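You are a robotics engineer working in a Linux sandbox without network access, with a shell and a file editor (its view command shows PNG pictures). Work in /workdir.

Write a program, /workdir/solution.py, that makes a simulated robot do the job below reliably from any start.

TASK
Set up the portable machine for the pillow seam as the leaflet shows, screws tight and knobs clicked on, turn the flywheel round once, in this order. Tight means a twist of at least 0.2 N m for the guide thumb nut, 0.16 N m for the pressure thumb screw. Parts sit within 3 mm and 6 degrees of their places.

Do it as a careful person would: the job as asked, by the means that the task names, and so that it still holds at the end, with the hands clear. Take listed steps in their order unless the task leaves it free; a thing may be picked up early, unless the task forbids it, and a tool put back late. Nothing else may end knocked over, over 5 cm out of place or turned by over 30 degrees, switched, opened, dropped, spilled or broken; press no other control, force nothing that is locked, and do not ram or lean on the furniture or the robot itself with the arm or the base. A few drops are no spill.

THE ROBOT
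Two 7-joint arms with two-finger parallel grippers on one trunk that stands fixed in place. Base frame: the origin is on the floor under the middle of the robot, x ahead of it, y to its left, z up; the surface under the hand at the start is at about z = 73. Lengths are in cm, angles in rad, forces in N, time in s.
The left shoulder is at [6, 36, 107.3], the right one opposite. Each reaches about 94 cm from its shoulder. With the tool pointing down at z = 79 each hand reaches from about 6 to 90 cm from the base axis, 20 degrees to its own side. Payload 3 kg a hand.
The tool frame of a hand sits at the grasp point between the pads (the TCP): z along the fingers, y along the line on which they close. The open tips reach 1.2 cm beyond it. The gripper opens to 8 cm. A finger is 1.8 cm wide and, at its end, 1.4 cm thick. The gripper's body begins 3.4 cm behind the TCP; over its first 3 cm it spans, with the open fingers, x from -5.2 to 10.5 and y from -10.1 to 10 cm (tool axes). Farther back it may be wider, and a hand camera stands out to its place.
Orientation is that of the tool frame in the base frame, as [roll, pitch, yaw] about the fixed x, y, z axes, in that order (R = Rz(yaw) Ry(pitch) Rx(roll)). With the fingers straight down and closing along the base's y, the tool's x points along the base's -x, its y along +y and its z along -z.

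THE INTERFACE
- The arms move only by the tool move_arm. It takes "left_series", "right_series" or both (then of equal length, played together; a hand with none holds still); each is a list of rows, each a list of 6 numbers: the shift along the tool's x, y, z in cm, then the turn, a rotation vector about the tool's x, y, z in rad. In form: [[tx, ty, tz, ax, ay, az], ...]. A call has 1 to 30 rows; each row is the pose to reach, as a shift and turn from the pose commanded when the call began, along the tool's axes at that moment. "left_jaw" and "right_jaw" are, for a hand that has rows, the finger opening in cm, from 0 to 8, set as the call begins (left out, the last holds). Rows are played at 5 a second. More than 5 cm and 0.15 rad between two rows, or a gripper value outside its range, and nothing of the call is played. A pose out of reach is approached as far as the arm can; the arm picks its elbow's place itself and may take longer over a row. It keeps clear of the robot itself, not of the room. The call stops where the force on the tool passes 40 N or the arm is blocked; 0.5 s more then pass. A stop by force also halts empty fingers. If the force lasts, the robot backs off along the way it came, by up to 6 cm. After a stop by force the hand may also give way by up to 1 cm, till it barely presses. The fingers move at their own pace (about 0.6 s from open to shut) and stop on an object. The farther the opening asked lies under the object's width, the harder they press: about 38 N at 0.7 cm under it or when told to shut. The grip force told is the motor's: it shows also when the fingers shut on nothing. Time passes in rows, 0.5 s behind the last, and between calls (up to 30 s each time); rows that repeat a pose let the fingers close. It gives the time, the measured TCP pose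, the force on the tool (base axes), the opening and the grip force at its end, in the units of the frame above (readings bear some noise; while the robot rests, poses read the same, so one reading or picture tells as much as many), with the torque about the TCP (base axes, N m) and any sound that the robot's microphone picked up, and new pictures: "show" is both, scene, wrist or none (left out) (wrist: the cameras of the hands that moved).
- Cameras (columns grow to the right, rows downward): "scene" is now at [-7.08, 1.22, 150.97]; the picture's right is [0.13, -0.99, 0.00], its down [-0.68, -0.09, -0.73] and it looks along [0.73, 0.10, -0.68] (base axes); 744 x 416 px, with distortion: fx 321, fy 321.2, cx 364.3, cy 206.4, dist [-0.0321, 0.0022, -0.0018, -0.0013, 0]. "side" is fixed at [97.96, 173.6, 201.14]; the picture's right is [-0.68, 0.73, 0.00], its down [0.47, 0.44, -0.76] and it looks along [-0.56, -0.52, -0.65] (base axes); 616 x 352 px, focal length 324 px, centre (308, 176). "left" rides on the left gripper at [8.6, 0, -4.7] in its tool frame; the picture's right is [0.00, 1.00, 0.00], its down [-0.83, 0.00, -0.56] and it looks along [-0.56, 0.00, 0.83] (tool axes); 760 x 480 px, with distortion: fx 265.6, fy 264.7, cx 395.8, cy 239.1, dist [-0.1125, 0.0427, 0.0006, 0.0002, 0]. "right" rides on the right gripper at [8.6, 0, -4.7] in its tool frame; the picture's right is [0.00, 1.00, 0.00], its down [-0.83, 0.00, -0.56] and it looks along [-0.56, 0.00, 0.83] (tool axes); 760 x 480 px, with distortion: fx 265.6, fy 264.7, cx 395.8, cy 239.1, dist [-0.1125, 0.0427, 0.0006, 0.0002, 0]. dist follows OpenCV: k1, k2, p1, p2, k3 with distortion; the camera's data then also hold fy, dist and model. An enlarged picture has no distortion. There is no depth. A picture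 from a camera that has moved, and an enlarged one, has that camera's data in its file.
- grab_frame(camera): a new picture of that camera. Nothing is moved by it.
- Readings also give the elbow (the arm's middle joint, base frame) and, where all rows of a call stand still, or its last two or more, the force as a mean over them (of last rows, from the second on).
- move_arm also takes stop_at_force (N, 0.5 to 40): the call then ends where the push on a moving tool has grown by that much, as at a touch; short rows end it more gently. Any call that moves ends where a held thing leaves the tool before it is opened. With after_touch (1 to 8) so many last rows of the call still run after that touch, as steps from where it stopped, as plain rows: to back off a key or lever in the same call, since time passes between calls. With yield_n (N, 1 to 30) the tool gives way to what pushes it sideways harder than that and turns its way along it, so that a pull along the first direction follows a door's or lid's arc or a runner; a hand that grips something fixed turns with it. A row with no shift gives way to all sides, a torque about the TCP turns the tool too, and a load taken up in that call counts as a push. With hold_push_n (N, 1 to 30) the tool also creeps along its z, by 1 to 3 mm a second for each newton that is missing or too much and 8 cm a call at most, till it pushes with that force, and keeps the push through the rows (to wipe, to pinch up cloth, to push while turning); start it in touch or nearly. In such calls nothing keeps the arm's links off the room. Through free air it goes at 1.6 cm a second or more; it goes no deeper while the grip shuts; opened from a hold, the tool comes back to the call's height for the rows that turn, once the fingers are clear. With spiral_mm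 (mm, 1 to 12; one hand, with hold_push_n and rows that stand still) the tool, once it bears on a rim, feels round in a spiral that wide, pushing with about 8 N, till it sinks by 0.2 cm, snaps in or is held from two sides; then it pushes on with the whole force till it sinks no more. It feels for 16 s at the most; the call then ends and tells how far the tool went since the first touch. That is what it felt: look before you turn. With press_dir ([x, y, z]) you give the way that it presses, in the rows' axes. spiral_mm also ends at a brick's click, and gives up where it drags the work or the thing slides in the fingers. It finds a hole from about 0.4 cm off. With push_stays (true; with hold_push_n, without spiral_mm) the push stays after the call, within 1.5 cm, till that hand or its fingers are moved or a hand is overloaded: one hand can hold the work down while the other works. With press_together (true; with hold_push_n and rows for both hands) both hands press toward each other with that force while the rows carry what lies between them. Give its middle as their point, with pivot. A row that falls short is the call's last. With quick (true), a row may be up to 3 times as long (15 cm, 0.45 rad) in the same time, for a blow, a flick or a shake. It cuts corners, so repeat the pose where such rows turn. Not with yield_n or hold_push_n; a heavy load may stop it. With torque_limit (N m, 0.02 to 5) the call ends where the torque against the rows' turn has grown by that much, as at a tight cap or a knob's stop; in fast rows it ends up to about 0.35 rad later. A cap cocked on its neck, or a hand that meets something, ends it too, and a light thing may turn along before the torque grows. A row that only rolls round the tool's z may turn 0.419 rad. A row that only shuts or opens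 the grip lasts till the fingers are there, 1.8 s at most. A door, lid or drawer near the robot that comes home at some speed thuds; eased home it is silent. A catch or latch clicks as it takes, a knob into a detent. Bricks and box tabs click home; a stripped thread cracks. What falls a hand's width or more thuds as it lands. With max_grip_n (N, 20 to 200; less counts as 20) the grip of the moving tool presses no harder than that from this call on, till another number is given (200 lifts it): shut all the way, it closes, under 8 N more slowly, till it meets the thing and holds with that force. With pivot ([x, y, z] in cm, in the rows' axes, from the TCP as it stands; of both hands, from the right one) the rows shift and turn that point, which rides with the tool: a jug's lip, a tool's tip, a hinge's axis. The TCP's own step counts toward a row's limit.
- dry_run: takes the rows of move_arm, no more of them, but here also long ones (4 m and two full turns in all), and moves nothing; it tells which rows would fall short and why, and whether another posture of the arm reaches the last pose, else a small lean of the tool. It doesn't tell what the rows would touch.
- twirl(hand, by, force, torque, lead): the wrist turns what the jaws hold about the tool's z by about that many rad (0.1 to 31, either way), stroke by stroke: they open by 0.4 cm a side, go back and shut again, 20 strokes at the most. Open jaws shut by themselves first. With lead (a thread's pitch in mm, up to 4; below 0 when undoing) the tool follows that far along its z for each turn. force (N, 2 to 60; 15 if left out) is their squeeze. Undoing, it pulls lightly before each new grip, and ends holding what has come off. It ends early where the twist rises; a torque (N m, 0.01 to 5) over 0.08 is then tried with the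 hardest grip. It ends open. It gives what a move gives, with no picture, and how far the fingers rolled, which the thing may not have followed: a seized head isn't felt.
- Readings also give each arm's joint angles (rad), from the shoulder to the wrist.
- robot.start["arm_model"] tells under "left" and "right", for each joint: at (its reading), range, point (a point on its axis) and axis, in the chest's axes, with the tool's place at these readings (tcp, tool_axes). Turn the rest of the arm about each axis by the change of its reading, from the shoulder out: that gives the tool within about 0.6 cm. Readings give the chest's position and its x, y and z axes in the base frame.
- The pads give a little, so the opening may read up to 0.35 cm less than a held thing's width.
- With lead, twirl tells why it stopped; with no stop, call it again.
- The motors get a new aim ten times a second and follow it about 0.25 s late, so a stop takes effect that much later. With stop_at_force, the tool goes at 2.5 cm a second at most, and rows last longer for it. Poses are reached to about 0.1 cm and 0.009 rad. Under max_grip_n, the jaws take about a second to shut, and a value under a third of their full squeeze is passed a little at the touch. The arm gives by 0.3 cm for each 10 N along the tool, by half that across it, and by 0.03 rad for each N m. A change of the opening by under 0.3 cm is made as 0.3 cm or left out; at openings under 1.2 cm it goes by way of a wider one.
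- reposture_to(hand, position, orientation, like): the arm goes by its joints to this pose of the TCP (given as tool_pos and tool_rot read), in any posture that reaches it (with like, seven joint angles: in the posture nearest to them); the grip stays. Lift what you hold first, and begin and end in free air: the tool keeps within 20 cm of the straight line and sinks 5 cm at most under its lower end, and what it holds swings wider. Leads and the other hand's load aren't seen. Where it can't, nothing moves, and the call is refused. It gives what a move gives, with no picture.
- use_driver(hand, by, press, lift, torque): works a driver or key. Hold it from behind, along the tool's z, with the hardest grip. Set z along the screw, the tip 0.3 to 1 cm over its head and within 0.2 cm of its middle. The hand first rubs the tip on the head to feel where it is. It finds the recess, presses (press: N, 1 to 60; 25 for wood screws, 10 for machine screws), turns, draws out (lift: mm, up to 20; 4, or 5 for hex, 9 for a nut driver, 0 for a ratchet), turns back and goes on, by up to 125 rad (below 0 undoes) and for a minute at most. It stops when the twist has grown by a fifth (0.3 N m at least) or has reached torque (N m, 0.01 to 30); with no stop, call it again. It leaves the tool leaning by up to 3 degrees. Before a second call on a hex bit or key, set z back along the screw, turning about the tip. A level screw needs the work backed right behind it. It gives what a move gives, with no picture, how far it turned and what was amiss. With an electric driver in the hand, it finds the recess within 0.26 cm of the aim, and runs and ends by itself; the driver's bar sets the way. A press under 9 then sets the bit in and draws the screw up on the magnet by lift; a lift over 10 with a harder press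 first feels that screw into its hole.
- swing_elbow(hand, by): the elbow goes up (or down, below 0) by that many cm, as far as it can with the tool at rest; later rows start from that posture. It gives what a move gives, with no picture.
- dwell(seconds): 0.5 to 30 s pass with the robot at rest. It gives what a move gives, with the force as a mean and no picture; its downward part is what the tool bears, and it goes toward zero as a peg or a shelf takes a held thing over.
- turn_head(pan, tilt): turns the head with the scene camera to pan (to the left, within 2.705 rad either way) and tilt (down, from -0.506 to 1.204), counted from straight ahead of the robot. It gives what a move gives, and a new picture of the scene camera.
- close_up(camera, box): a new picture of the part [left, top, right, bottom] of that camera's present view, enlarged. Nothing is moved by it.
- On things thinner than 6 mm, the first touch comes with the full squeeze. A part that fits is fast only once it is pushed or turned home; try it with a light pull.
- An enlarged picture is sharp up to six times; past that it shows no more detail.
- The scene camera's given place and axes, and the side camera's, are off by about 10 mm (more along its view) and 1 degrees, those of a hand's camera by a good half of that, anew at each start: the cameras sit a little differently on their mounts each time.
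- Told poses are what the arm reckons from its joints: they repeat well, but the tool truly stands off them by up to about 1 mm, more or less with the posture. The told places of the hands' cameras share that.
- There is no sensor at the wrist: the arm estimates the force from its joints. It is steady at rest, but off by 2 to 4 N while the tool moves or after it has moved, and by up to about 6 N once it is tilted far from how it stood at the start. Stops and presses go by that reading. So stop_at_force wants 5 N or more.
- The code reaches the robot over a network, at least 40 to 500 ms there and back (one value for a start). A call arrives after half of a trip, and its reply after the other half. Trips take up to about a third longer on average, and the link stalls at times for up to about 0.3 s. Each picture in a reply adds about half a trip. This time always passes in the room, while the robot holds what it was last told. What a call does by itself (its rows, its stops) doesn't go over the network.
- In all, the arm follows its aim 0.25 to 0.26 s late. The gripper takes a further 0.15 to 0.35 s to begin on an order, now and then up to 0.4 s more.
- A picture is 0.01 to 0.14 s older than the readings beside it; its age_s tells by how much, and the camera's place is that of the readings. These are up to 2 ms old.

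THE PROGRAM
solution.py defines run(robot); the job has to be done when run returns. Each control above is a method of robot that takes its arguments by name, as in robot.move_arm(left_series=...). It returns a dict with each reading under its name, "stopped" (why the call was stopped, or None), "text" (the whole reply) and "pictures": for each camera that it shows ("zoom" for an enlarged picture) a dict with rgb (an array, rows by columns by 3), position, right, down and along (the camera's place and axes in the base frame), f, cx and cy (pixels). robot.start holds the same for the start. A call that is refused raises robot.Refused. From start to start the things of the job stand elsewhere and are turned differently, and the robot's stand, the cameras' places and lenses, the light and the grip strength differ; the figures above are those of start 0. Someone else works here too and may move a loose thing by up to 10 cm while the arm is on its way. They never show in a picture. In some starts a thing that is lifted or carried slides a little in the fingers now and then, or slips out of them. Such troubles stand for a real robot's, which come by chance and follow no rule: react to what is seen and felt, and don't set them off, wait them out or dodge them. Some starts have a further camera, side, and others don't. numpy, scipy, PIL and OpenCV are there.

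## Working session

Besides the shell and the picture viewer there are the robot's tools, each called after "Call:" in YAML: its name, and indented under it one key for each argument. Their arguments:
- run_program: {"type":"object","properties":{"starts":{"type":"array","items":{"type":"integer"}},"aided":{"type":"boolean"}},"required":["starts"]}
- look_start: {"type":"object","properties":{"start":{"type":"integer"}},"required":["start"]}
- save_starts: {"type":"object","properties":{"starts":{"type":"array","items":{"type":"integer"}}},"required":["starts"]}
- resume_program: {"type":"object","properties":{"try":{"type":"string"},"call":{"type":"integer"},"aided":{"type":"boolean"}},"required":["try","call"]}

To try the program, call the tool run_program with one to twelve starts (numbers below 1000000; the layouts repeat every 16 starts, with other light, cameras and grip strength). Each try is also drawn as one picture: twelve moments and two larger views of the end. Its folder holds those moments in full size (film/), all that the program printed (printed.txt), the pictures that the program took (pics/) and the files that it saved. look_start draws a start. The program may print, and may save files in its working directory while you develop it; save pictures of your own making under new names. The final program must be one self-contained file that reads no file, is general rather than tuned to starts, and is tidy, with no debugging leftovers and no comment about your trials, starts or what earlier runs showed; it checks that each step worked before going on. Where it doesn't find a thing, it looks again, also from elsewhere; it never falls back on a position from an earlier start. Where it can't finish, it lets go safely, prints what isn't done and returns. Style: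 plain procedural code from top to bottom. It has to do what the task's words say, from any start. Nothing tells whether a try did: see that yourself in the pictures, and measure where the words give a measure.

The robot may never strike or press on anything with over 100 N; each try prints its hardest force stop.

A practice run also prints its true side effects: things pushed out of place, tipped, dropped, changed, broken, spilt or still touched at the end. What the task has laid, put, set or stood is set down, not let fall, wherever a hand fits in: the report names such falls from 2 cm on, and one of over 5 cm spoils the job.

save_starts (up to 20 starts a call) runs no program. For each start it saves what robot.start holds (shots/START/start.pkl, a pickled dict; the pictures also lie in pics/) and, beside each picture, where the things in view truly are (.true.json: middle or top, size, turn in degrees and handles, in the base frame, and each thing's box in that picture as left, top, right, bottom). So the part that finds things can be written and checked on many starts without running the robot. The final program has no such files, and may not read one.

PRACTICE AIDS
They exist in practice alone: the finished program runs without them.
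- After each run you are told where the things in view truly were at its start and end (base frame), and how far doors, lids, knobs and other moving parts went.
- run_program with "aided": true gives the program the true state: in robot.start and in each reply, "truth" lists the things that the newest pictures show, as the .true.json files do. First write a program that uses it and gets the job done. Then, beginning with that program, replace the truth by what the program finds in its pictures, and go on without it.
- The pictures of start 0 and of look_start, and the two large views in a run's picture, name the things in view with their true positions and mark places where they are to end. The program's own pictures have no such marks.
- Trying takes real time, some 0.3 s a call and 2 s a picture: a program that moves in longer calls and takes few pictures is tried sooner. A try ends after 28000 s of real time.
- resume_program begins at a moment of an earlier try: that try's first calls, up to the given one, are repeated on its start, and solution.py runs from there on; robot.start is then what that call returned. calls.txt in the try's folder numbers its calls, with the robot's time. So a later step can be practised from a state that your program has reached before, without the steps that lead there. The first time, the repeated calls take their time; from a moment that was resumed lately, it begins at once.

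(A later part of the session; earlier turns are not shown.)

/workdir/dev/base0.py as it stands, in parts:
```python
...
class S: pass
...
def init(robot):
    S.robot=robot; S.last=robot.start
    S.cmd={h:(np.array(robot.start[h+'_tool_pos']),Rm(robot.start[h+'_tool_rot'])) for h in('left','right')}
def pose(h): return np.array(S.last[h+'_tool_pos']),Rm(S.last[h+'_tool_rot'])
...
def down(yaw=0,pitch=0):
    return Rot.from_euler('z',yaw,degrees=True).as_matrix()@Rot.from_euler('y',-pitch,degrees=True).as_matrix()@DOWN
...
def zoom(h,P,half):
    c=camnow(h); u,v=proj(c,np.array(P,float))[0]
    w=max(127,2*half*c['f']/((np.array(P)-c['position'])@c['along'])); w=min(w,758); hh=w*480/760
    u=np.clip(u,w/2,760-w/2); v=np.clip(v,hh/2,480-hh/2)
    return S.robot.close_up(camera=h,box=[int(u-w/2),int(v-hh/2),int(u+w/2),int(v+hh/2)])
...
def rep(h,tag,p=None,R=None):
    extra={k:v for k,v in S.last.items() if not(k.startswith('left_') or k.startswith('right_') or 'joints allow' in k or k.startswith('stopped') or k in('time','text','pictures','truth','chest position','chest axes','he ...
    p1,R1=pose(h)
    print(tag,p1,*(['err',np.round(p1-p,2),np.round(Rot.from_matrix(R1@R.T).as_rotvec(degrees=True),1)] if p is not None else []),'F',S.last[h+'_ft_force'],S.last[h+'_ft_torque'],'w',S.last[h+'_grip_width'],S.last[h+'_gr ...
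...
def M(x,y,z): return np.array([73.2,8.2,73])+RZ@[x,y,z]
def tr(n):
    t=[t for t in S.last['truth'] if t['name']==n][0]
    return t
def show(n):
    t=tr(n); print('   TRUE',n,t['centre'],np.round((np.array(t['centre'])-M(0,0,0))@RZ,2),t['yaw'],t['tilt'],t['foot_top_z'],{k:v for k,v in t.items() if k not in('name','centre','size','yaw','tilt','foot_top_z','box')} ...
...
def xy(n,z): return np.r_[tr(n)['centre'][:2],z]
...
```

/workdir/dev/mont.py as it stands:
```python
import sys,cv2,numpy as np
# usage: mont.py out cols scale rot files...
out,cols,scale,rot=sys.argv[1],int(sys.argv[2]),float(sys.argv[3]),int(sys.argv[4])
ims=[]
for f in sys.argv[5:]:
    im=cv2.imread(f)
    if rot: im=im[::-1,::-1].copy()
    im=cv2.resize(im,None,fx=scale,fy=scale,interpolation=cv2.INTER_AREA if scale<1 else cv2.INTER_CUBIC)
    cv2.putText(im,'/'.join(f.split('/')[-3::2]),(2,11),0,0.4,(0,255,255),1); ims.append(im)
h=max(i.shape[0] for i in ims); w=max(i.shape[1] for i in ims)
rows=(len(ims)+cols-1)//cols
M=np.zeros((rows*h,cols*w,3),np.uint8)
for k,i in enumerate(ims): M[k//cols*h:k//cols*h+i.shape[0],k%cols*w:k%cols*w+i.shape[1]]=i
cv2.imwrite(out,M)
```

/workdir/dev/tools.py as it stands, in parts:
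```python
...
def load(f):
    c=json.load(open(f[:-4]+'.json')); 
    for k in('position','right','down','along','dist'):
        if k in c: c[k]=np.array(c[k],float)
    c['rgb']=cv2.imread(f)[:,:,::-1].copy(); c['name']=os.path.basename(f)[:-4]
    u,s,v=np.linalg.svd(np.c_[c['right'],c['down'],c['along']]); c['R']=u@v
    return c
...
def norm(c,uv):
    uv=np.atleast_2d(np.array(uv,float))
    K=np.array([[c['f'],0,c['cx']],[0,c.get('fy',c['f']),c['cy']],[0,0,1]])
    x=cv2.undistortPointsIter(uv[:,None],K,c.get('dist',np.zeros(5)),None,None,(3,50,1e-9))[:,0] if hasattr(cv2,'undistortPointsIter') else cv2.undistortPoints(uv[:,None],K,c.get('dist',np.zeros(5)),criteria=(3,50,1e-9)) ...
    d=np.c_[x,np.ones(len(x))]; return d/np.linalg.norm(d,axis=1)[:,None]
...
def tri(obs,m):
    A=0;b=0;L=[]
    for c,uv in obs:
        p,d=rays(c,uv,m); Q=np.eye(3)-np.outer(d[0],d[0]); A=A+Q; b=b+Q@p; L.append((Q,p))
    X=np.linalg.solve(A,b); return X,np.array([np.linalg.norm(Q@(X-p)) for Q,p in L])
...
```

```bash
cd /workdir; cat runs/007_start5/printed.txt | cut -c1-200; P=runs/007_start5/pics; python3 dev/mont.py pics/a.png 3 0.7 1 $P/*_zoom.png
```

```text
go [ 49.99 -30.   104.97] err [-0.01  0.   -0.03] [ 0.1 -0.  -0.1] F [0.4, 1.4, -0.1] [-0.17, -0.15, -0.12] w 7.99 0.2  
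go [ 51.86  36.01 100.  ] err [-0.14  0.01  0.  ] [-0.1 -0.1  0.2] F [0.7, -1.6, 0.3] [0.29, 0.17, 0.05] w 7.99 0.1  
go [52.11 36.06 99.97] err [ 0.11  0.06 -0.03] [ 0.   0.1 -0.3] F [0.0, -0.4, 0.4] [0.09, 0.26, -0.07] w 7.99 0.1  
go [ 52.02  35.97 100.08] err [ 0.02 -0.03  0.08] [-0.   0.1  0.3] F [1.1, -0.6, 0.3] [0.16, 0.27, -0.03] w 7.99 0.0  
go [52.02 35.95 99.96] err [-0.03 -0.05 -0.04] [-0.   0.1 -0.3] F [0.9, -1.2, 0.3] [0.23, 0.13, 0.02] w 7.99 0.1  
go [52.12 36.08 99.96] err [ 0.02  0.08 -0.04] [-0.  -0.4  0.3] F [0.7, -0.7, -1.0] [0.14, 0.11, 0.08] w 7.99 0.0  
go [ 52.02  35.96 100.07] err [-0.03 -0.04  0.07] [-0.   0.1 -0.3] F [0.5, 0.7, -1.2] [0.15, 0.16, -0.14] w 7.99 0.0  
go [52.03 35.98 99.96] err [ 0.03 -0.02 -0.04] [-0.   0.1  0.3] F [0.1, 0.7, -1.3] [0.02, 0.0, -0.13] w 7.99 0.0  
go [52.01 36.05 99.97] err [ 0.01  0.   -0.03] [-0.   0.1  0.3] F [0.4, 0.3, -1.3] [0.13, 0.03, 0.05] w 7.99 0.1  
go [ 52.02  36.19 100.07] err [0.02 0.09 0.07] [-0.   0.1 -0.2] F [0.6, -0.9, -2.7] [0.2, -0.03, 0.04] w 7.99 0.0  
go [51.99 36.03 99.95] err [-0.01 -0.02 -0.05] [ 0.  -0.4 -0.3] F [-0.4, -0.1, -0.8] [0.14, 0.04, 0.09] w 7.99 0.1  
go [ 51.94  36.02 100.  ] err [-0.06  0.02  0.  ] [-0.   0.1  0.3] F [0.4, 1.8, -1.6] [-0.02, 0.04, 0.09] w 7.99 0.1  
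go [51.97 35.99 99.05] err [-0.03 -0.01  0.05] [-0.  -0.  -0.3] F [-1.0, -0.6, 0.1] [0.25, -0.03, 0.1] w 7.99 0.1  
go [52.02 35.96 98.03] err [ 0.02 -0.04  0.03] [0.  0.  0.3] F [1.2, -0.8, -0.8] [0.17, 0.18, 0.04] w 7.99 0.1  
go [52.03 35.93 99.02] err [ 0.03 -0.07  0.02] [-0.  -0.  -0.3] F [0.3, 0.5, -2.9] [0.05, -0.01, -0.02] w 7.99 0.0  
fine2 [55.04 35.73 78.45] err [0.04 0.03 0.15] [-0.1  0.7  0. ] F [0.7, 0.7, -1.7] [0.05, 0.03, 0.06] w 4.99 0.1  
go [55.18 35.7  77.96] err [0.18 0.   2.16] [-0.1  0.7  0. ] F [0.6, 0.3, -1.0] [0.21, 0.15, 0.08] w 4.99 0.1  {'left hand out of reach, approached as far as the arm can': 'row 2 (row 2: joint 6 at it
go [55.19 35.71 78.11] err [0.01 0.01 0.15] [0.2 0.7 0.2] F [1.2, -0.9, -1.9] [0.07, 0.16, -0.02] w 0.0 30.5  
go [55.13 35.64 85.94] err [ 0.13 -0.06 -0.06] [ 0.3  0.1 -0.2] F [0.8, -0.9, -3.2] [0.23, 0.05, 0.09] w 0.0 31.4  
   TRUE bobbin case [55.4, 35.7, 74.4] [-28.1  -16.83   1.4 ] -136.0 0 [73.7, 75.0] 
fine2 [69.26 17.42 81.2 ] err [-0.02 -0.04  0.  ] [ 0.4  0.1 -0. ] F [1.1, -0.3, -2.2] [0.13, 0.12, 0.07] w 0.0 31.3  
   TRUE bobbin case [55.4, 35.7, 74.4] [-28.1  -16.83   1.4 ] -136.0 0 [73.7, 75.0] 
go [69.26 17.47 78.94] err [-0.02  0.01 -0.06] [-0.1 -0.4 -0.1] F [0.2, -0.2, 0.2] [0.06, 0.18, 0.09] w 0.0 31.1  
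   TRUE bobbin case [55.4, 35.7, 74.4] [-28.1  -16.83   1.4 ] -136.0 0 [73.7, 75.0] 
go [69.3  17.54 79.08] err [0.04 0.07 0.09] [-0.1 -0.1  0.4] F [-0.5, 0.7, 1.7] [0.88, 0.16, 0.45] w 2.33 0.0  
   TRUE bobbin case [55.4, 35.7, 74.4] [-28.1  -16.83   1.4 ] -136.0 0 [73.7, 75.0] 
fine2 [65.09 39.16 78.16] err [-0.01 -0.04 -0.04] [ 0.   0.3 -0.2] F [1.6, 1.0, -2.2] [-0.11, 0.32, 0.11] w 3.17 0.1  
go [65.09 39.23 75.75] err [-0.01  0.03  0.05] [ 0.  -0.1  0.3] F [1.7, 2.2, -0.9] [-0.09, 0.28, -0.05] w 3.17 0.0  
go [65.1  39.23 75.76] err [0.01 0.   0.01] [-0.  -0.1 -0.2] F [1.9, 2.9, -0.1] [-0.2, 0.3, -0.16] w 1.82 39.6  
go [65.15 39.15 86.  ] err [ 0.05 -0.05  0.  ] [ 0.   0.3 -0.1] F [1.6, 1.6, -0.9] [-0.06, 0.22, 0.05] w 1.82 40.0  
   TRUE wound bobbin [65.1, 38.4, 84.5] [-30.46  -7.04  11.5 ] 160.0 0 [83.9, 85.1] 
fine2 [69.39 17.48 81.2 ] err [0.11 0.02 0.  ] [ 0.1  0.1 -0.1] F [-6.6, 0.6, -0.3] [0.01, -0.52, 0.04] w 1.82 40.3  
   TRUE wound bobbin [70.0, 17.4, 79.7] [-9.31 -2.88  6.7 ] -108.0 0 [79.1, 80.2] 
go [69.44 17.54 80.91] err [0.16 0.08 1.91] [ 0.1  0.3 -0.1] F [0.3, 0.2, -1.6] [0.11, 0.07, -0.07] w 1.82 40.0 stopped in row 5 (left hand): the force on the tool changed by as much 
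   TRUE wound bobbin [70.1, 17.5, 79.3] [-9.4  -2.77  6.3 ] -108.0 0 [78.8, 79.9] 
go [69.47 17.55 80.92] err [ 0.03  0.01 -0.04] [-0.2  0.1 -0.1] F [-3.5, -2.2, -1.9] [0.2, -0.2, 0.03] w 3.24 0.1  
   TRUE wound bobbin [70.1, 17.5, 79.2] [-9.4  -2.77  6.2 ] -108.0 1 [78.6, 79.8] 
fine2 [64.94 34.36 77.87] err [0.04 0.06 0.02] [ 0.1 -0.1 -0.3] F [0.0, -0.3, -1.4] [0.25, -0.02, -0.04] w 7.03 0.0  
go [64.85 34.29 75.86] err [-0.05 -0.01  0.51] [-0.2  0.1 -0. ] F [0.2, 0.1, -1.3] [0.09, 0.12, -0.02] w 7.03 0.2 stopped in row 6 (left hand): the force on the tool changed by as much 
go [64.88 34.26 75.88] err [ 0.03 -0.03  0.02] [-0.2  0.2 -0.2] F [0.5, -0.4, -1.5] [0.18, 0.12, -0.04] w 5.52 40.1  
go [64.9  34.31 85.98] err [ 0.    0.01 -0.02] [0.4 0.1 0.4] F [0.4, -0.7, -3.1] [0.18, 0.05, 0.09] w 5.52 40.4  
   TRUE throat plate [66.9, 34.2, 84.8] [-26.2   -5.39  11.8 ] -89.0 0 [84.6, 85.1] 
fine2 [64.85 17.4  79.87] err [-0.03  0.08 -0.03] [0.  0.1 0.1] F [-1.6, 4.8, -0.6] [0.27, -0.01, 0.09] w 5.5 39.5  
   TRUE throat plate [66.3, 17.4, 80.0] [-9.44 -6.57  7.  ] -89.0 48 [75.8, 84.2] 
go [64.99 17.41 79.84] err [-4.18 -0.06 -0.06] [0.  0.1 0.1] F [0.9, 1.0, -1.4] [0.05, 0.22, -0.07] w 5.5 39.0 stopped in row 2 (left hand): the force on the tool changed by as much 
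fine2 [69.21 17.49 80.03] err [0.04 0.02 0.13] [ 0.  -0.3  0.1] F [-8.1, 0.0, 8.3] [-0.28, 0.31, -0.34] w 5.5 39.4  
   TRUE throat plate [70.6, 17.5, 80.2] [-9.39 -2.27  7.2 ] -90.0 49 [75.9, 84.5] 
go [61.22  0.43 95.38] err [-1.41 -4.1   1.3 ] [-2.1  3.7 -7.1] F [1.3, -0.4, -1.2] [0.01, -0.01, 0.0] w 7.99 0.0  {'right hand out of reach, approached as far as the arm can': 'row 9 (row 9: the arm 
go [69.39 17.59 80.04] err [0.22 0.12 1.24] [ 0.1 -0.5  0.3] F [-1.3, 0.3, 2.2] [-0.02, 0.11, -0.06] w 5.5 39.2 stopped in row 5 (left hand): the force on the tool changed by as much 
   TRUE throat plate [70.8, 17.6, 80.2] [-9.48 -2.07  7.2 ] -90.0 49 [75.9, 84.5] 
```

View /workdir/pics/a.png

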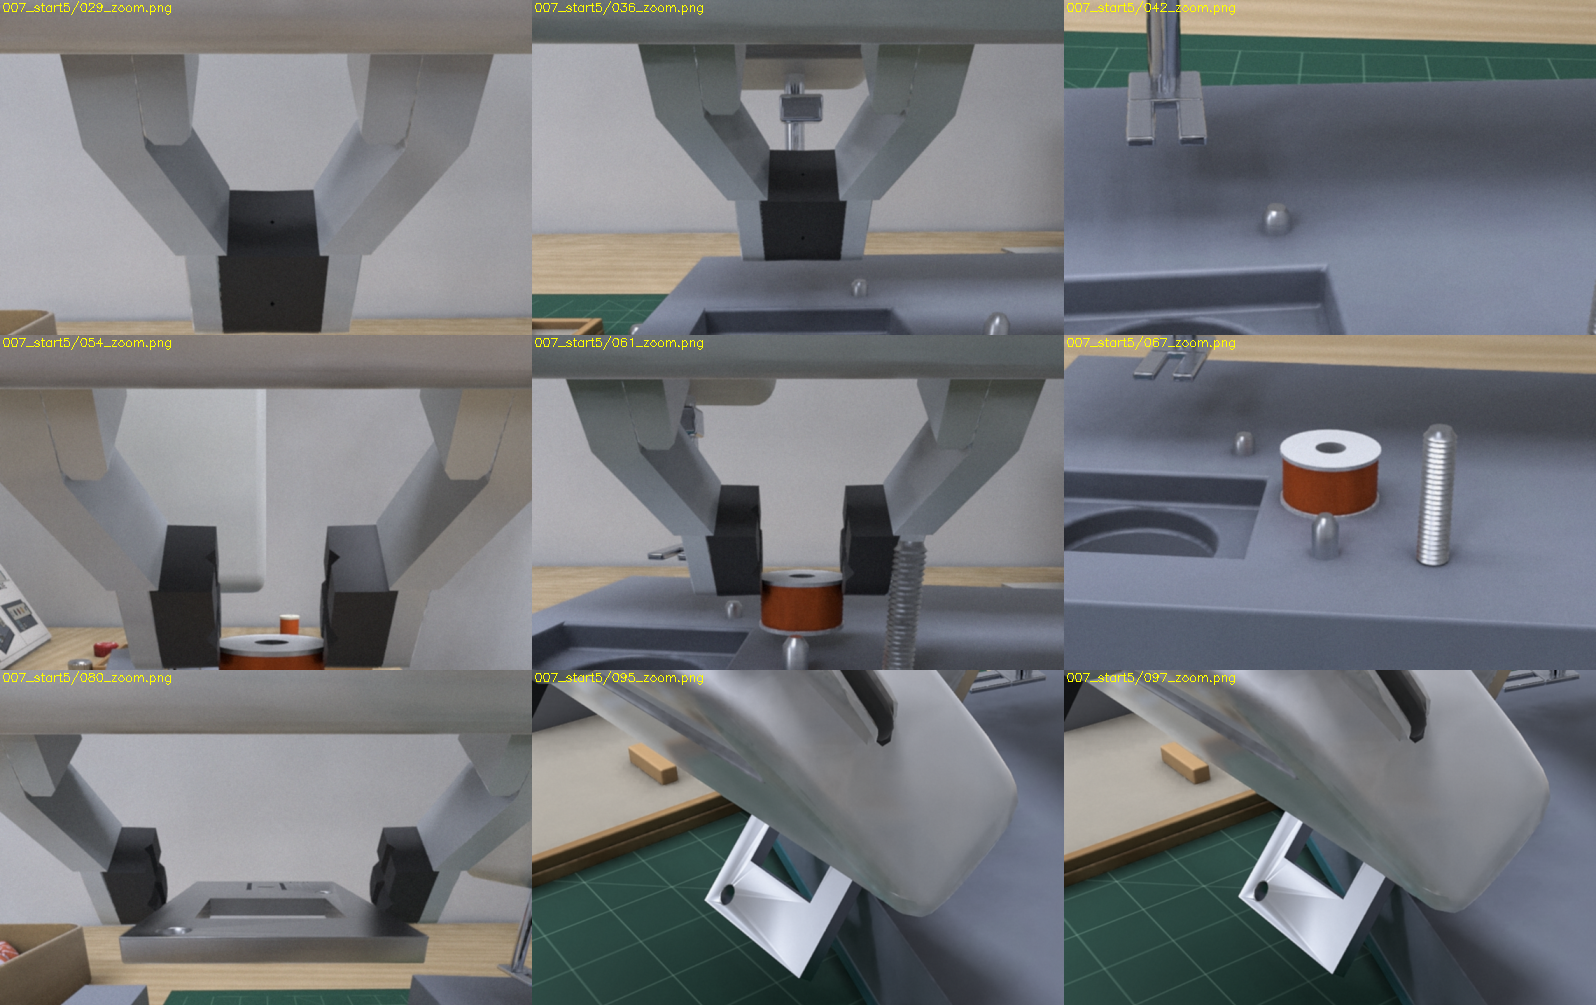

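```bash
cd /workdir; cat >> dev/base0.py <<'E'
def go(h,p,R=None,jaw=None,step=4.5,quiet=False,astep=0.14,**kw):
    p0,R0=S.cmd[h]; p=np.array(p,float)
    if R is None: R=R0
    d=R0.T@(p-p0); w=Rot.from_matrix(R0.T@R).as_rotvec()
    n=int(max(1,np.ceil(np.linalg.norm(d)/step),np.ceil(np.linalg.norm(w)/astep)))
    if n>30:
        r=go(h,(p+p0)/2,R0@Rot.from_rotvec(w/2).as_matrix(),jaw,step,True,astep,**kw)
        return r if r['stopped'] else go(h,p,R,jaw,step,quiet,astep,**kw)
    a={h+'_series':[list(map(float,np.r_[d,w]*i/n)) for i in range(1,n+1)]}
    if jaw is not None: a[h+'_jaw']=jaw
    S.last=S.robot.move_arm(**a,**kw); S.cmd[h]=(p,R)
    short=any('out of reach' in k for k in S.last)
    if S.last['stopped'] or short or 'hold_push_n' in kw or 'yield_n' in kw: S.cmd[h]=(pose(h)[0],R if np.linalg.norm(w)<1e-3 else pose(h)[1])
    if not quiet or S.last['stopped'] or short: rep(h,'go',p,R)
    return S.last
def fine(h,p,R=None,**kw):
    go(h,p,R,quiet=True,**kw); E=[]
    for i in range(4):
        e=pose(h)[0]-p; E.append(round(float(np.linalg.norm(e)),3))
        if np.linalg.norm(e)<0.03 or i==3: break
        go(h,S.cmd[h][0]-0.8*e,R,quiet=True)
    rep(h,'fine%s'%E,p,S.cmd[h][1])
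def rel(h,d,**kw): return go(h,S.cmd[h][0]+d,**kw)
def pick(h,p,R,w,force=40):
    go(h,np.r_[pose(h)[0][:2],max(pose(h)[0][2],88)],quiet=True)
    go(h,np.r_[p[:2],88],R,jaw=w,quiet=True); fine(h,p+2.*Z,R); rel(h,-2*Z,step=0.5,stop_at_force=8)
    rel(h,0*Z,jaw=0,max_grip_n=force); go(h,np.r_[p[:2],86],step=2,quiet=True)
E
cat dev/base0.py > solution.py; cat >> solution.py <<'E'
def run(robot):
    init(robot); h='left'
    go('right',[50,-30,105]); 
    go(h,[52,36,100],down(-70,30))
    R=down(2,32)
    for n,w,z in(('bobbin case',4.4,75.05-0.6+1.35),('wound bobbin',3.0,74.85-0.5+1.35)):
        Rp=down(-90,32); back=Rp[:,0]*[1,1,0]; back/=np.linalg.norm(back)
        pick(h,xy(n,z)+0.0*back,Rp,w); show(n)
        go(h,M(-9.4,-12,12),R,quiet=True); fine(h,M(-9.39,-3.19,8.2)); show(n)
        robot.close_up(camera=h,box=[280,250,510,395])
        rel(h,-2.2*Z,stop_at_force=6,step=0.1); show(n)
        rel(h,0.05*Z,jaw=w-0.6); show(n)
        rel(h,2*Z,quiet=True); go(h,M(-9.4,-12,14),quiet=True); zoom(h,M(-9.4,-3.2,5),5)
    n='throat plate'
    pick(h,xy(n,75.85)+[-1.5,0,0],down(0,32),6.6); show(n)
    go(h,M(-9.4,-14,12),R,quiet=True); go(h,M(-9.4,-12,7.45),R,quiet=True); fine(h,M(-9.4,-9,7.45)); show(n)
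    go(h,M(-9.4,-3.2,7.45),stop_at_force=6,step=0.5); fine(h,M(-9.4,-3.2,7.45)); show(n)
    robot.close_up(camera=h,box=[240,230,550,426])
    rel(h,-1.2*Z,stop_at_force=6,step=0.1); show(n)
    robot.close_up(camera=h,box=[240,230,550,426])
E
```

```text
(no output)
```

Call:
run_program:
  starts: [5]
  aided: true

```text
start 5: the program ran to its end; ended at 83 s after 60 calls; force stops 0; side effects: pm plate is still touched; picture: runs/008_start5/film.png
truly, at the start (base frame, cm): portable machine middle [73.2, 8.2, 84.2], turned -88.0 degrees; bobbin case middle [55.4, 35.7, 74.4], turned -136.0 degrees; wound bobbin middle [65.1, 38.6, 74.3], turned 174.0 degrees; throat plate middle [66.3, 33.5, 74.7], turned -90.0 degrees; bobbin cover middle [54.8, 44.8, 74.5], turned -173.0 degrees; half-inch edge guide middle [78.2, 34.4, 74.3], turned -150.0 degrees; bed extension middle [74.2, 44.0, 75.6], turned -90.0 degrees; spool felt middle [71.8, -23.5, 74.7], turned -90.0 degrees; top spool middle [61.1, -32.9, 75.9], turned 126.0 degrees; spare bobbin middle [55.0, -34.2, 74.3], turned -105.0 degrees; guide thumb nut middle [62.5, 43.5, 74.4], turned -90.0 degrees; pressure thumb screw middle [85.0, -19.9, 73.8], turned 141.0 degrees; tension knob middle [70.4, -14.5, 73.8], turned 140.0 degrees; width knob middle [85.1, -33.2, 73.8], turned -107.0 degrees; spool holder pin middle [75.6, -30.4, 74.5], turned -65.0 degrees; spool cap middle [57.6, -11.9, 73.6], turned 128.0 degrees
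truly, at the end (base frame, cm): portable machine middle [73.3, 8.2, 84.2], turned -88.0 degrees; bobbin case middle [69.7, 17.4, 77.5], turned -44.0 degrees; wound bobbin middle [69.6, 17.5, 77.6], turned -109.0 degrees; throat plate middle [71.1, 17.4, 78.9], turned -87.0 degrees; bobbin cover middle [54.8, 44.8, 74.5], turned -173.0 degrees; half-inch edge guide middle [78.2, 34.4, 74.3], turned -150.0 degrees; bed extension middle [74.2, 44.0, 75.6], turned -90.0 degrees; spool felt middle [71.8, -23.5, 74.7], turned -90.0 degrees; top spool middle [61.1, -32.9, 75.9], turned 126.0 degrees; spare bobbin middle [55.0, -34.2, 74.3], turned -105.0 degrees; guide thumb nut middle [62.5, 43.5, 74.4], turned -90.0 degrees; pressure thumb screw middle [85.0, -19.9, 73.8], turned 141.0 degrees; tension knob middle [70.4, -14.5, 73.8], turned 140.0 degrees; width knob middle [85.1, -33.2, 73.8], turned -107.0 degrees; spool holder pin middle [75.6, -30.4, 74.5], turned -65.0 degrees; spool cap middle [57.6, -11.9, 73.6], turned 128.0 degrees
 0.0  
   TRUE bobbin case [69.6, 17.4, 77.5] [-9.32 -3.28  4.5 ] -44.0 0 [76.8, 78.1] 
fine[0.014] [65.1  38.59 77.71] err [ 0.   -0.01  0.01] [0.  0.  0.2] F [-0.1, 1.9, 0.1] [-0.07, 0.19, 0.0] w 3.0 0.1  
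go [65.02 38.61 75.7 ] err [-0.08  0.01  0.  ] [0.  0.1 0.2] F [1.0, 2.2, 0.7] [-0.03, 0.16, 0.03] w 3.0 0.0  
go [64.99 38.6  75.67] err [-0.11  0.   -0.03] [0.  0.1 0.2] F [1.2, 2.1, 0.7] [0.0, 0.19, -0.01] w 1.92 39.7  
   TRUE wound bobbin [65.0, 38.6, 84.6] [-30.67  -7.13  11.6 ] 173.0 0 [84.0, 85.2] 
fine[0.119, 0.091, 0.087, 0.091] [69.67 17.54 81.26] err [-0.01  0.07  0.06] [ 0.  -0.1  0.1] F [0.8, -1.2, -1.5] [0.26, 0.14, 0.26] w 1.87 40.0  
   TRUE wound bobbin [69.8, 17.5, 79.8] [-9.41 -3.07  6.8 ] -110.0 4 [79.1, 80.4] 
go [69.66 17.52 79.62] err [-0.07 -0.02  0.57] [ 0.  -0.1  0.1] F [1.6, 1.0, 0.4] [0.03, 0.24, -0.04] w 1.87 39.9 stopped in row 20 (left hand): the force on the tool changed by as muc 
   TRUE wound bobbin [69.8, 17.4, 78.1] [-9.31 -3.08  5.1 ] -110.0 4 [77.5, 78.8] 
go [69.67 17.53 79.63] err [ 0.01  0.01 -0.04] [ 0.1 -0.1  0.1] F [2.3, 1.6, 0.6] [0.04, 0.23, -0.04] w 2.33 0.1  
   TRUE wound bobbin [69.6, 17.5, 77.6] [-9.42 -3.27  4.6 ] -109.0 0 [77.0, 78.1] 
fine[0.099, 0.05, 0.051, 0.051] [64.77 33.49 77.81] err [-0.03 -0.01 -0.04] [ 0.2 -0.1  0. ] F [0.7, -0.2, -0.5] [0.14, 0.21, 0.09] w 6.58 0.0  
go [64.84 33.46 75.87] err [ 0.05 -0.04  0.01] [ 0.2 -0.1  0. ] F [-0.5, -1.4, 0.2] [0.21, 0.05, 0.05] w 6.58 0.1  
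go [64.82 33.45 75.88] err [ 0.03 -0.05  0.02] [ 0.3 -0.1  0.1] F [-0.4, -1.8, 0.0] [0.22, 0.05, 0.08] w 5.52 40.4  
   TRUE throat plate [66.3, 33.4, 84.8] [-25.43  -6.02  11.8 ] -89.0 0 [84.5, 85.1] 
fine[0.032, 0.022] [63.88 17.3  80.44] err [ 0.    0.02 -0.01] [-0.1  0.   0.2] F [1.6, 0.1, -3.4] [0.19, 0.09, 0.01] w 5.52 39.9  
   TRUE throat plate [65.3, 17.3, 79.3] [-9.37 -7.58  6.3 ] -87.0 0 [79.0, 79.6] 
go [69.71 17.48 80.44] err [ 0.04 -0.   -0.01] [0.  0.  0.2] F [-0.7, 0.8, -3.3] [0.19, -0.01, 0.0] w 5.52 39.5  
fine[0.037, 0.037, 0.037, 0.037] [69.7  17.5  80.43] err [ 0.03  0.02 -0.02] [-0.1  0.   0.2] F [-0.7, 0.3, -3.1] [0.22, -0.01, -0.01] w 5.52 40.5  
   TRUE throat plate [71.2, 17.5, 79.3] [-9.36 -1.67  6.3 ] -87.0 0 [79.0, 79.6] 
go [69.67 17.43 80.03] err [ 0.06 -0.01  0.73] [0.  0.  0.2] F [0.7, 0.0, -1.1] [0.08, 0.27, 0.03] w 5.52 40.1 stopped in row 8 (left hand): the force on the tool changed by as much 
   TRUE throat plate [71.1, 17.4, 78.9] [-9.27 -1.78  5.9 ] -87.0 1 [78.6, 79.2]
```

```bash
cd /workdir; head -n 22 runs/008_start5/printed.txt | cut -c1-220; P=runs/008_start5/pics; python3 dev/mont.py pics/a.png 3 0.7 1 $P/*_zoom.png
```

```text
go [ 49.99 -30.   104.97] err [-0.01  0.   -0.03] [ 0.1 -0.  -0.1] F [0.4, 1.4, -0.1] [-0.17, -0.15, -0.12] w 7.99 0.2  
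go [ 51.96  35.95 100.  ] err [-0.04 -0.05  0.  ] [ 0.  -0.3 -0.1] F [0.7, 0.5, -1.5] [-0.05, 0.18, 0.05] w 7.99 0.1  
fine[0.075, 0.071, 0.071, 0.063] [55.42 35.64 77.8 ] err [ 0.02 -0.06  0.  ] [-0.2 -0.   0. ] F [-1.5, 1.5, -2.2] [-0.16, -0.04, 0.13] w 4.39 0.1  
go [55.33 35.71 75.78] err [-0.05  0.03  0.02] [-0.2 -0.   0. ] F [1.8, 0.7, 0.2] [0.11, 0.35, 0.09] w 4.39 0.1  
go [55.41 35.72 75.79] err [0.03 0.04 0.03] [-0.2 -0.   0. ] F [0.2, 1.5, -0.2] [0.05, 0.1, 0.09] w 3.22 39.9  
   TRUE bobbin case [55.4, 35.7, 84.6] [-28.1  -16.83  11.6 ] -136.0 0 [83.9, 85.3] 
fine[0.057, 0.068, 0.088, 0.108] [69.72 17.39 81.14] err [ 0.04 -0.08 -0.06] [-0.1 -0.1 -0.1] F [1.6, -0.3, -0.4] [0.17, 0.23, 0.03] w 3.22 40.2  
   TRUE bobbin case [69.6, 17.3, 79.7] [-9.22 -3.28  6.7 ] -44.0 0 [79.1, 80.4] 
go [69.7  17.47 79.66] err [0.06 0.06 0.71] [-0.  -0.1 -0. ] F [0.5, -0.6, -1.3] [0.15, 0.06, 0.18] w 3.22 39.9 stopped in row 21 (left hand): the force on the tool changed by as muc 
   TRUE bobbin case [69.6, 17.4, 78.3] [-9.32 -3.28  5.3 ] -44.0 0 [77.6, 78.9] 
go [69.7  17.48 79.66] err [ 0.    0.01 -0.05] [-0.  -0.1 -0. ] F [0.5, -0.5, -1.6] [0.14, 0.05, 0.18] w 3.82 0.0  
   TRUE bobbin case [69.6, 17.4, 77.5] [-9.32 -3.28  4.5 ] -44.0 0 [76.8, 78.1] 
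fine[0.014] [65.1  38.59 77.71] err [ 0.   -0.01  0.01] [0.  0.  0.2] F [-0.1, 1.9, 0.1] [-0.07, 0.19, 0.0] w 3.0 0.1  
go [65.02 38.61 75.7 ] err [-0.08  0.01  0.  ] [0.  0.1 0.2] F [1.0, 2.2, 0.7] [-0.03, 0.16, 0.03] w 3.0 0.0  
go [64.99 38.6  75.67] err [-0.11  0.   -0.03] [0.  0.1 0.2] F [1.2, 2.1, 0.7] [0.0, 0.19, -0.01] w 1.92 39.7  
   TRUE wound bobbin [65.0, 38.6, 84.6] [-30.67  -7.13  11.6 ] 173.0 0 [84.0, 85.2] 
fine[0.119, 0.091, 0.087, 0.091] [69.67 17.54 81.26] err [-0.01  0.07  0.06] [ 0.  -0.1  0.1] F [0.8, -1.2, -1.5] [0.26, 0.14, 0.26] w 1.87 40.0  
   TRUE wound bobbin [69.8, 17.5, 79.8] [-9.41 -3.07  6.8 ] -110.0 4 [79.1, 80.4] 
go [69.66 17.52 79.62] err [-0.07 -0.02  0.57] [ 0.  -0.1  0.1] F [1.6, 1.0, 0.4] [0.03, 0.24, -0.04] w 1.87 39.9 stopped in row 20 (left hand): the force on the tool changed by as muc 
   TRUE wound bobbin [69.8, 17.4, 78.1] [-9.31 -3.08  5.1 ] -110.0 4 [77.5, 78.8] 
go [69.67 17.53 79.63] err [ 0.01  0.01 -0.04] [ 0.1 -0.1  0.1] F [2.3, 1.6, 0.6] [0.04, 0.23, -0.04] w 2.33 0.1  
   TRUE wound bobbin [69.6, 17.5, 77.6] [-9.42 -3.27  4.6 ] -109.0 0 [77.0, 78.1] 
```

View /workdir/pics/a.png

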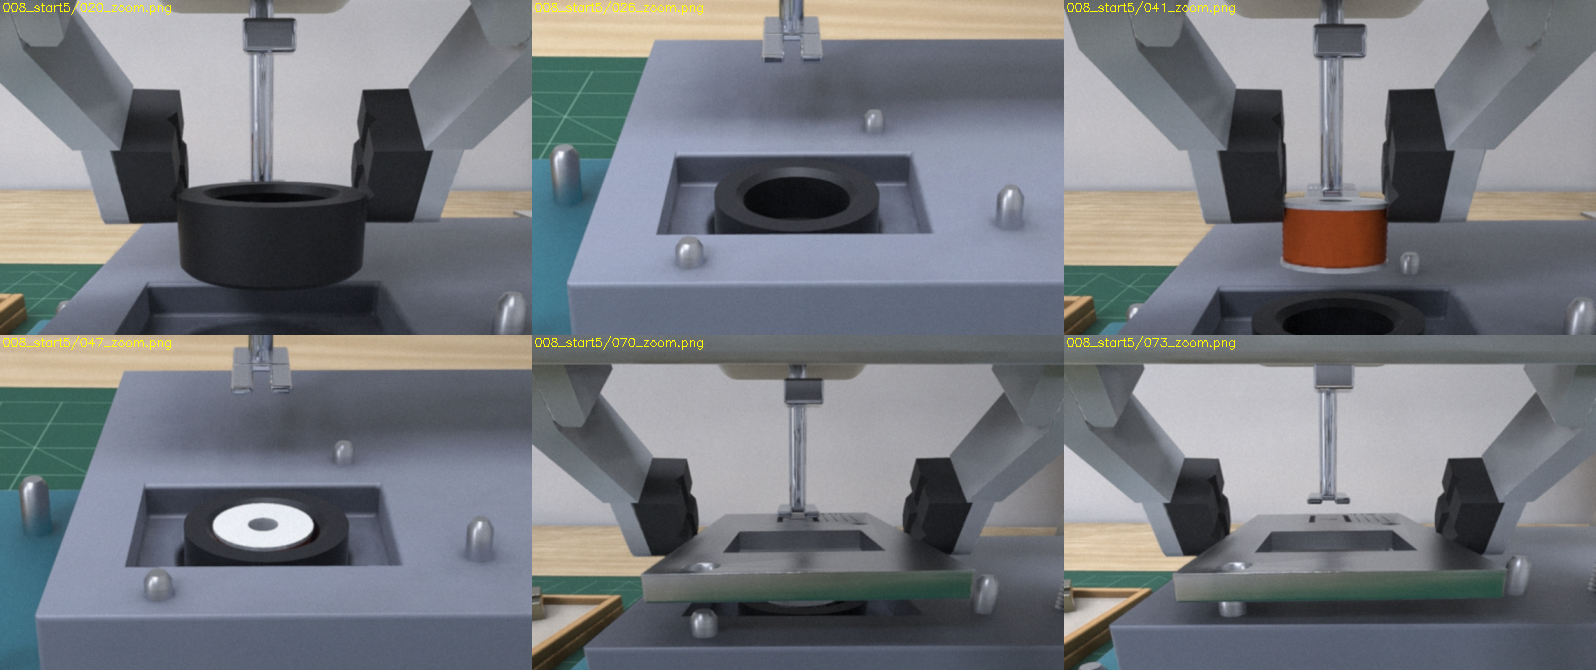

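```bash
cd /workdir; cat > dev/t3.py <<'E'
import sys; sys.path.insert(0,'dev')
from tools import *
m=np.r_[0.279,0.676,-1.551,np.radians([-0.222,-0.49,0.27])]
C={}
order=[3,20,22,5,14,23,6,24,33,16,25,34]
def o(n,x,y):
    if n not in C: C[n]=load('runs/006_start5/pics/%03d_zoom.png'%n)
    k=order.index(n); H,W=C[n]['rgb'].shape[:2]; return C[n],(W-1-(x-k%3*608)/.8,H-1-(y-k//3*383)/.8)
def rep(pts,c,yaw):
    Rz=Rot.from_euler('z',yaw,degrees=True).as_matrix()
    for k,v in pts.items():
        x,e=tri([o(*a) for a in v],m); print('%-9s'%k,(x-c)@Rz,e)
rep({'bFL':[(16,139,1396),(25,877,1424),(34,1388,1355)],'bBL':[(16,233,1343),(25,885,1366)],'bBR':[(16,320,1488),(25,1032,1354),(34,1523,1399)],'bFR':[(25,1037,1409),(34,1446,1413)],'h1':[(16,203,1398),(25,911,1392),(34,1436,1358)],'h2':[(16,245,1465),(25,981,1385),(34,1463,1382)],
'aBR':[(16,394,1288),(25,922,1287),(34,1583,1336)],'aBL':[(16,377,1260),(25,891,1290)],'aFR':[(16,252,1373),(25,922,1364)],'fFL':[(16,276,1234),(25,824,1319),(34,1498,1308)],'fBL':[(16,337,1196),(25,828,1287),(34,1547,1300)],'fBR':[(16,375,1257),(25,889,1284),(34,1570,1319)],'fFR':[(16,313,1295),(25,886,1315)]},[78.2,34.4,73.7],-150)
print('plate')
rep({'BL':[(5,182,419),(14,795,390),(23,1300,605)],'BR':[(5,373,419),(14,976,389),(23,1377,495)],'FL':[(14,805,759),(23,1680,696),(22,1702,157)],'FR':[(14,997,757),(23,1719,567),(22,1740,28)],'wBL':[(5,223,597),(14,836,569),(23,1501,622)],'wBR':[(5,343,597),(14,949,568),(23,1534,551)],'wFR':[(5,347,716),(14,955,688),(23,1645,574)],'wFL':[(5,226,716),(14,840,689),(23,1618,648)],'hA':[(5,347,545),(14,953,516),(23,1484,537)],'hB':[(14,834,738),(23,1664,666),(22,1684,128)]},[66.3,33.5,74.5],-90)
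print('cover')
rep({'a':[(6,244,885),(24,772,1014),(33,1494,897)],'b':[(6,395,865),(24,772,844),(33,1672,901)],'c':[(6,411,1023),(24,954,876),(33,1628,1049)],'d':[(6,258,1043),(24,982,1056),(33,1426,1045)],'t1':[(6,320,907),(24,822,907),(33,1568,899)],'t2':[(6,328,1002),(24,931,921),(33,1537,972)]},[54.8,44.8,73.7],-173)
E
python3 dev/t3.py
```

```text
bFL       [-1.317 -3.612  1.05 ] [0.035 0.044 0.034]
bBL       [-1.272 -0.849  1.07 ] [0.039 0.039]
bBR       [ 3.018 -0.876  0.924] [0.063 0.055 0.031]
bFR       [ 3.11  -3.636  0.974] [0.032 0.032]
h1        [-0.454 -2.244  1.052] [0.03  0.028 0.005]
h2        [ 1.531 -2.243  1.045] [0.018 0.025 0.009]
aBR       [-0.393  3.502  0.979] [0.061 0.062 0.006]
aBL       [-1.319  3.545  0.938] [0.003 0.003]
aFR       [-0.293 -0.826  0.994] [0.116 0.116]
fFL       [-3.152  1.589  1.295] [0.031 0.038 0.033]
fBL       [-3.217  3.579  1.247] [0.103 0.024 0.112]
fBR       [-1.338  3.474  1.238] [0.044 0.019 0.055]
fFR       [-1.299  1.502  1.322] [0.002 0.002]
plate
BL        [-2.848  5.352  0.468] [0.009 0.038 0.042]
BR        [2.664 5.326 0.575] [0.02  0.027 0.012]
FL        [-2.83  -5.191  0.448] [0.061 0.01  0.063]
FR        [ 2.694 -5.195  0.513] [0.062 0.015 0.048]
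wBL       [-1.765  0.03   0.51 ] [0.054 0.096 0.147]
wBR       [1.597 0.049 0.514] [0.02  0.068 0.085]
wFR       [ 1.563 -3.279  0.564] [0.016 0.047 0.036]
wFL       [-1.781 -3.278  0.567] [0.016 0.064 0.061]
hA        [1.772 1.576 0.522] [0.002 0.029 0.028]
hB        [-1.995 -4.586  0.544] [0.04  0.015 0.025]
cover
a         [-2.079 -1.954  0.637] [0.022 0.03  0.042]
b         [-2.081  1.92   0.646] [0.006 0.004 0.004]
c         [1.768 1.948 0.678] [0.018 0.009 0.014]
d         [ 1.782 -1.885  0.63 ] [0.027 0.02  0.013]
t1        [-1.289  0.048  1.42 ] [0.107 0.074 0.065]
t2        [0.855 0.101 1.609] [0.035 0.023 0.032]
```

```bash
cd /workdir; cat dev/base0.py > solution.py; cat >> solution.py <<'E'
def loc(n,x,y,z):
    t=tr(n); return np.r_[t['centre'][:2],t['foot_top_z'][0]]+Rot.from_euler('z',t['yaw'],degrees=True).apply([x,y,z])
def run(robot):
    init(robot); h='left'; R=down(2,32)
    n='throat plate'; R1=down(1.2,32)
    fine(h,M(-9.4,-3.02,7.45),R1); show(n)
    rel(h,-1.2*Z,stop_at_force=6,step=0.1); show(n)
    rel(h,0.05*Z,jaw=6.1); show(n)
    rel(h,2*Z,quiet=True); go(h,M(-9.4,-12,14),quiet=True); zoom(h,M(-9.4,-3.2,5),6)
    n='bobbin cover'
    pick(h,loc(n,0,0,0.75+1.36),down(-83,32),3.6); show(n)
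    go(h,M(-9.4,-12,12),R,quiet=True); fine(h,M(-9.39,-3.19,8.6)); show(n)
    robot.close_up(camera=h,box=[280,250,510,395])
    rel(h,-1.6*Z,stop_at_force=6,step=0.1); show(n)
    rel(h,0.05*Z,jaw=3.4); show(n)
    rel(h,2*Z,quiet=True); go(h,M(-9.4,-12,14),quiet=True); zoom(h,M(-9.4,-3.2,5),6)
    n='half-inch edge guide'
    go(h,[62,36,90],down(-60,32),quiet=True)
    pick(h,loc(n,0.92,-2.22,0.25+1.36),down(-60,32),5.6); show(n)
    go(h,[62,36,90],quiet=True)
    go(h,M(-4,-12,12),R,quiet=True); go(h,M(-4,-10,10),R,quiet=True); fine(h,M(-3.97,-4.73,10.)); show(n)
    robot.close_up(camera=h,box=[260,230,530,400])
    rel(h,-3.6*Z,stop_at_force=6,step=0.2); show(n)
    robot.close_up(camera=h,box=[260,230,530,400])
E
```

```text
(no output)
```

Call:
resume_program:
  try: "008_start5"
  call: 60
  aided: true

```text
start 5: the program crashed; ended at 91 s after 7 calls; force stops 0; side effects: none; picture: runs/009_start5/film.png
truly, at the start (base frame, cm): portable machine middle [73.2, 8.2, 84.2], turned -88.0 degrees; bobbin case middle [55.4, 35.7, 74.4], turned -136.0 degrees; wound bobbin middle [65.1, 38.6, 74.3], turned 174.0 degrees; throat plate middle [66.3, 33.5, 74.7], turned -90.0 degrees; bobbin cover middle [54.8, 44.8, 74.5], turned -173.0 degrees; half-inch edge guide middle [78.2, 34.4, 74.3], turned -150.0 degrees; bed extension middle [74.2, 44.0, 75.6], turned -90.0 degrees; spool felt middle [71.8, -23.5, 74.7], turned -90.0 degrees; top spool middle [61.1, -32.9, 75.9], turned 126.0 degrees; spare bobbin middle [55.0, -34.2, 74.3], turned -105.0 degrees; guide thumb nut middle [62.5, 43.5, 74.4], turned -90.0 degrees; pressure thumb screw middle [85.0, -19.9, 73.8], turned 141.0 degrees; tension knob middle [70.4, -14.5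, 73.8], turned 140.0 degrees; width knob middle [85.1, -33.2, 73.8], turned -107.0 degrees; spool holder pin middle [75.6, -30.4, 74.5], turned -65.0 degrees; spool cap middle [57.6, -11.9, 73.6], turned 128.0 degrees
truly, at the end (base frame, cm): portable machine middle [73.4, 8.2, 84.2], turned -88.0 degrees; bobbin case middle [69.9, 17.5, 77.5], turned -44.0 degrees; wound bobbin middle [69.8, 17.5, 77.6], turned -110.0 degrees; throat plate middle [71.4, 17.5, 78.9], turned -88.0 degrees; bobbin cover middle [54.8, 44.8, 74.5], turned -173.0 degrees; half-inch edge guide middle [78.2, 34.4, 74.3], turned -150.0 degrees; bed extension middle [74.2, 44.0, 75.6], turned -90.0 degrees; spool felt middle [71.8, -23.5, 74.7], turned -90.0 degrees; top spool middle [61.1, -32.9, 75.9], turned 126.0 degrees; spare bobbin middle [55.0, -34.2, 74.3], turned -105.0 degrees; guide thumb nut middle [62.5, 43.5, 74.4], turned -90.0 degrees; pressure thumb screw middle [85.0, -19.9, 73.8], turned 141.0 degrees; tension knob middle [70.4, -14.5, 73.8], turned 140.0 degrees; width knob middle [85.1, -33.2, 73.8], turned -107.0 degrees; spool holder pin middle [75.6, -30.4, 74.5], turned -65.0 degrees; spool cap middle [57.6, -11.9, 73.6], turned 128.0 degrees
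fine[0.14, 0.115, 0.022] [69.87 17.5  80.46] err [0.02 0.01 0.01] [-0.  -0.3 -0.1] F [-5.4, -1.8, -5.7] [0.14, -0.33, 0.09] w 5.52 40.3  
   TRUE throat plate [71.4, 17.5, 79.4] [-9.36 -1.47  6.4 ] -88.0 0 [79.1, 79.6] 
go [69.99 17.41 80.54] err [-0.01 -0.12  1.15] [-0.1 -0.5  0. ] F [0.7, -0.9, -1.7] [0.24, 0.19, 0.0] w 5.52 40.0 stopped in row 5 (left hand): the force on the tool changed by as much 
   TRUE throat plate [71.5, 17.4, 79.4] [-9.25 -1.38  6.4 ] -88.0 1 [79.1, 79.7] 
go [69.93 17.58 80.49] err [-0.06  0.17 -0.1 ] [-0.2  0.1  0.1] F [-0.2, -0.1, -0.7] [0.12, 0.07, 0.0] w 6.12 0.0  
   TRUE throat plate [71.4, 17.5, 78.9] [-9.36 -1.47  5.9 ] -88.0 5 [78.2, 79.5] 
Traceback (most recent call last):
  File "solution.py", line 117, in run
    rel(h,2*Z,quiet=True); go(h,M(-9.4,-12,14),quiet=True); zoom(h,M(-9.4,-3.2,5),6)
                                                            ~~~~^^^^^^^^^^^^^^^^^^^^
  File "solution.py", line 37, in zoom
    c=camnow(h); u,v=proj(c,np.array(P,float))[0]
  File "solution.py", line 32, in camnow
    p,R=pose(h); c=dict(S.robot.start['pictures'][h]); c.pop('rgb')
                        ~~~~~~~~~~~~~~~~~~~~~~~~~^^^
KeyError: 'left'
```

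```bash
cd /workdir; D=$(ls -d runs/* | tail -1); echo $D; head -n 12 $D/printed.txt | cut -c1-220; python3 dev/mont.py pics/a.png 3 0.7 1 $D/pics/*_zoom.png
```

```text
runs/009_start5
fine[0.14, 0.115, 0.022] [69.87 17.5  80.46] err [0.02 0.01 0.01] [-0.  -0.3 -0.1] F [-5.4, -1.8, -5.7] [0.14, -0.33, 0.09] w 5.52 40.3  
   TRUE throat plate [71.4, 17.5, 79.4] [-9.36 -1.47  6.4 ] -88.0 0 [79.1, 79.6] 
go [69.99 17.41 80.54] err [-0.01 -0.12  1.15] [-0.1 -0.5  0. ] F [0.7, -0.9, -1.7] [0.24, 0.19, 0.0] w 5.52 40.0 stopped in row 5 (left hand): the force on the tool changed by as much 
   TRUE throat plate [71.5, 17.4, 79.4] [-9.25 -1.38  6.4 ] -88.0 1 [79.1, 79.7] 
go [69.93 17.58 80.49] err [-0.06  0.17 -0.1 ] [-0.2  0.1  0.1] F [-0.2, -0.1, -0.7] [0.12, 0.07, 0.0] w 6.12 0.0  
   TRUE throat plate [71.4, 17.5, 78.9] [-9.36 -1.47  5.9 ] -88.0 5 [78.2, 79.5] 
Traceback (most recent call last):
  File "solution.py", line 117, in run
```

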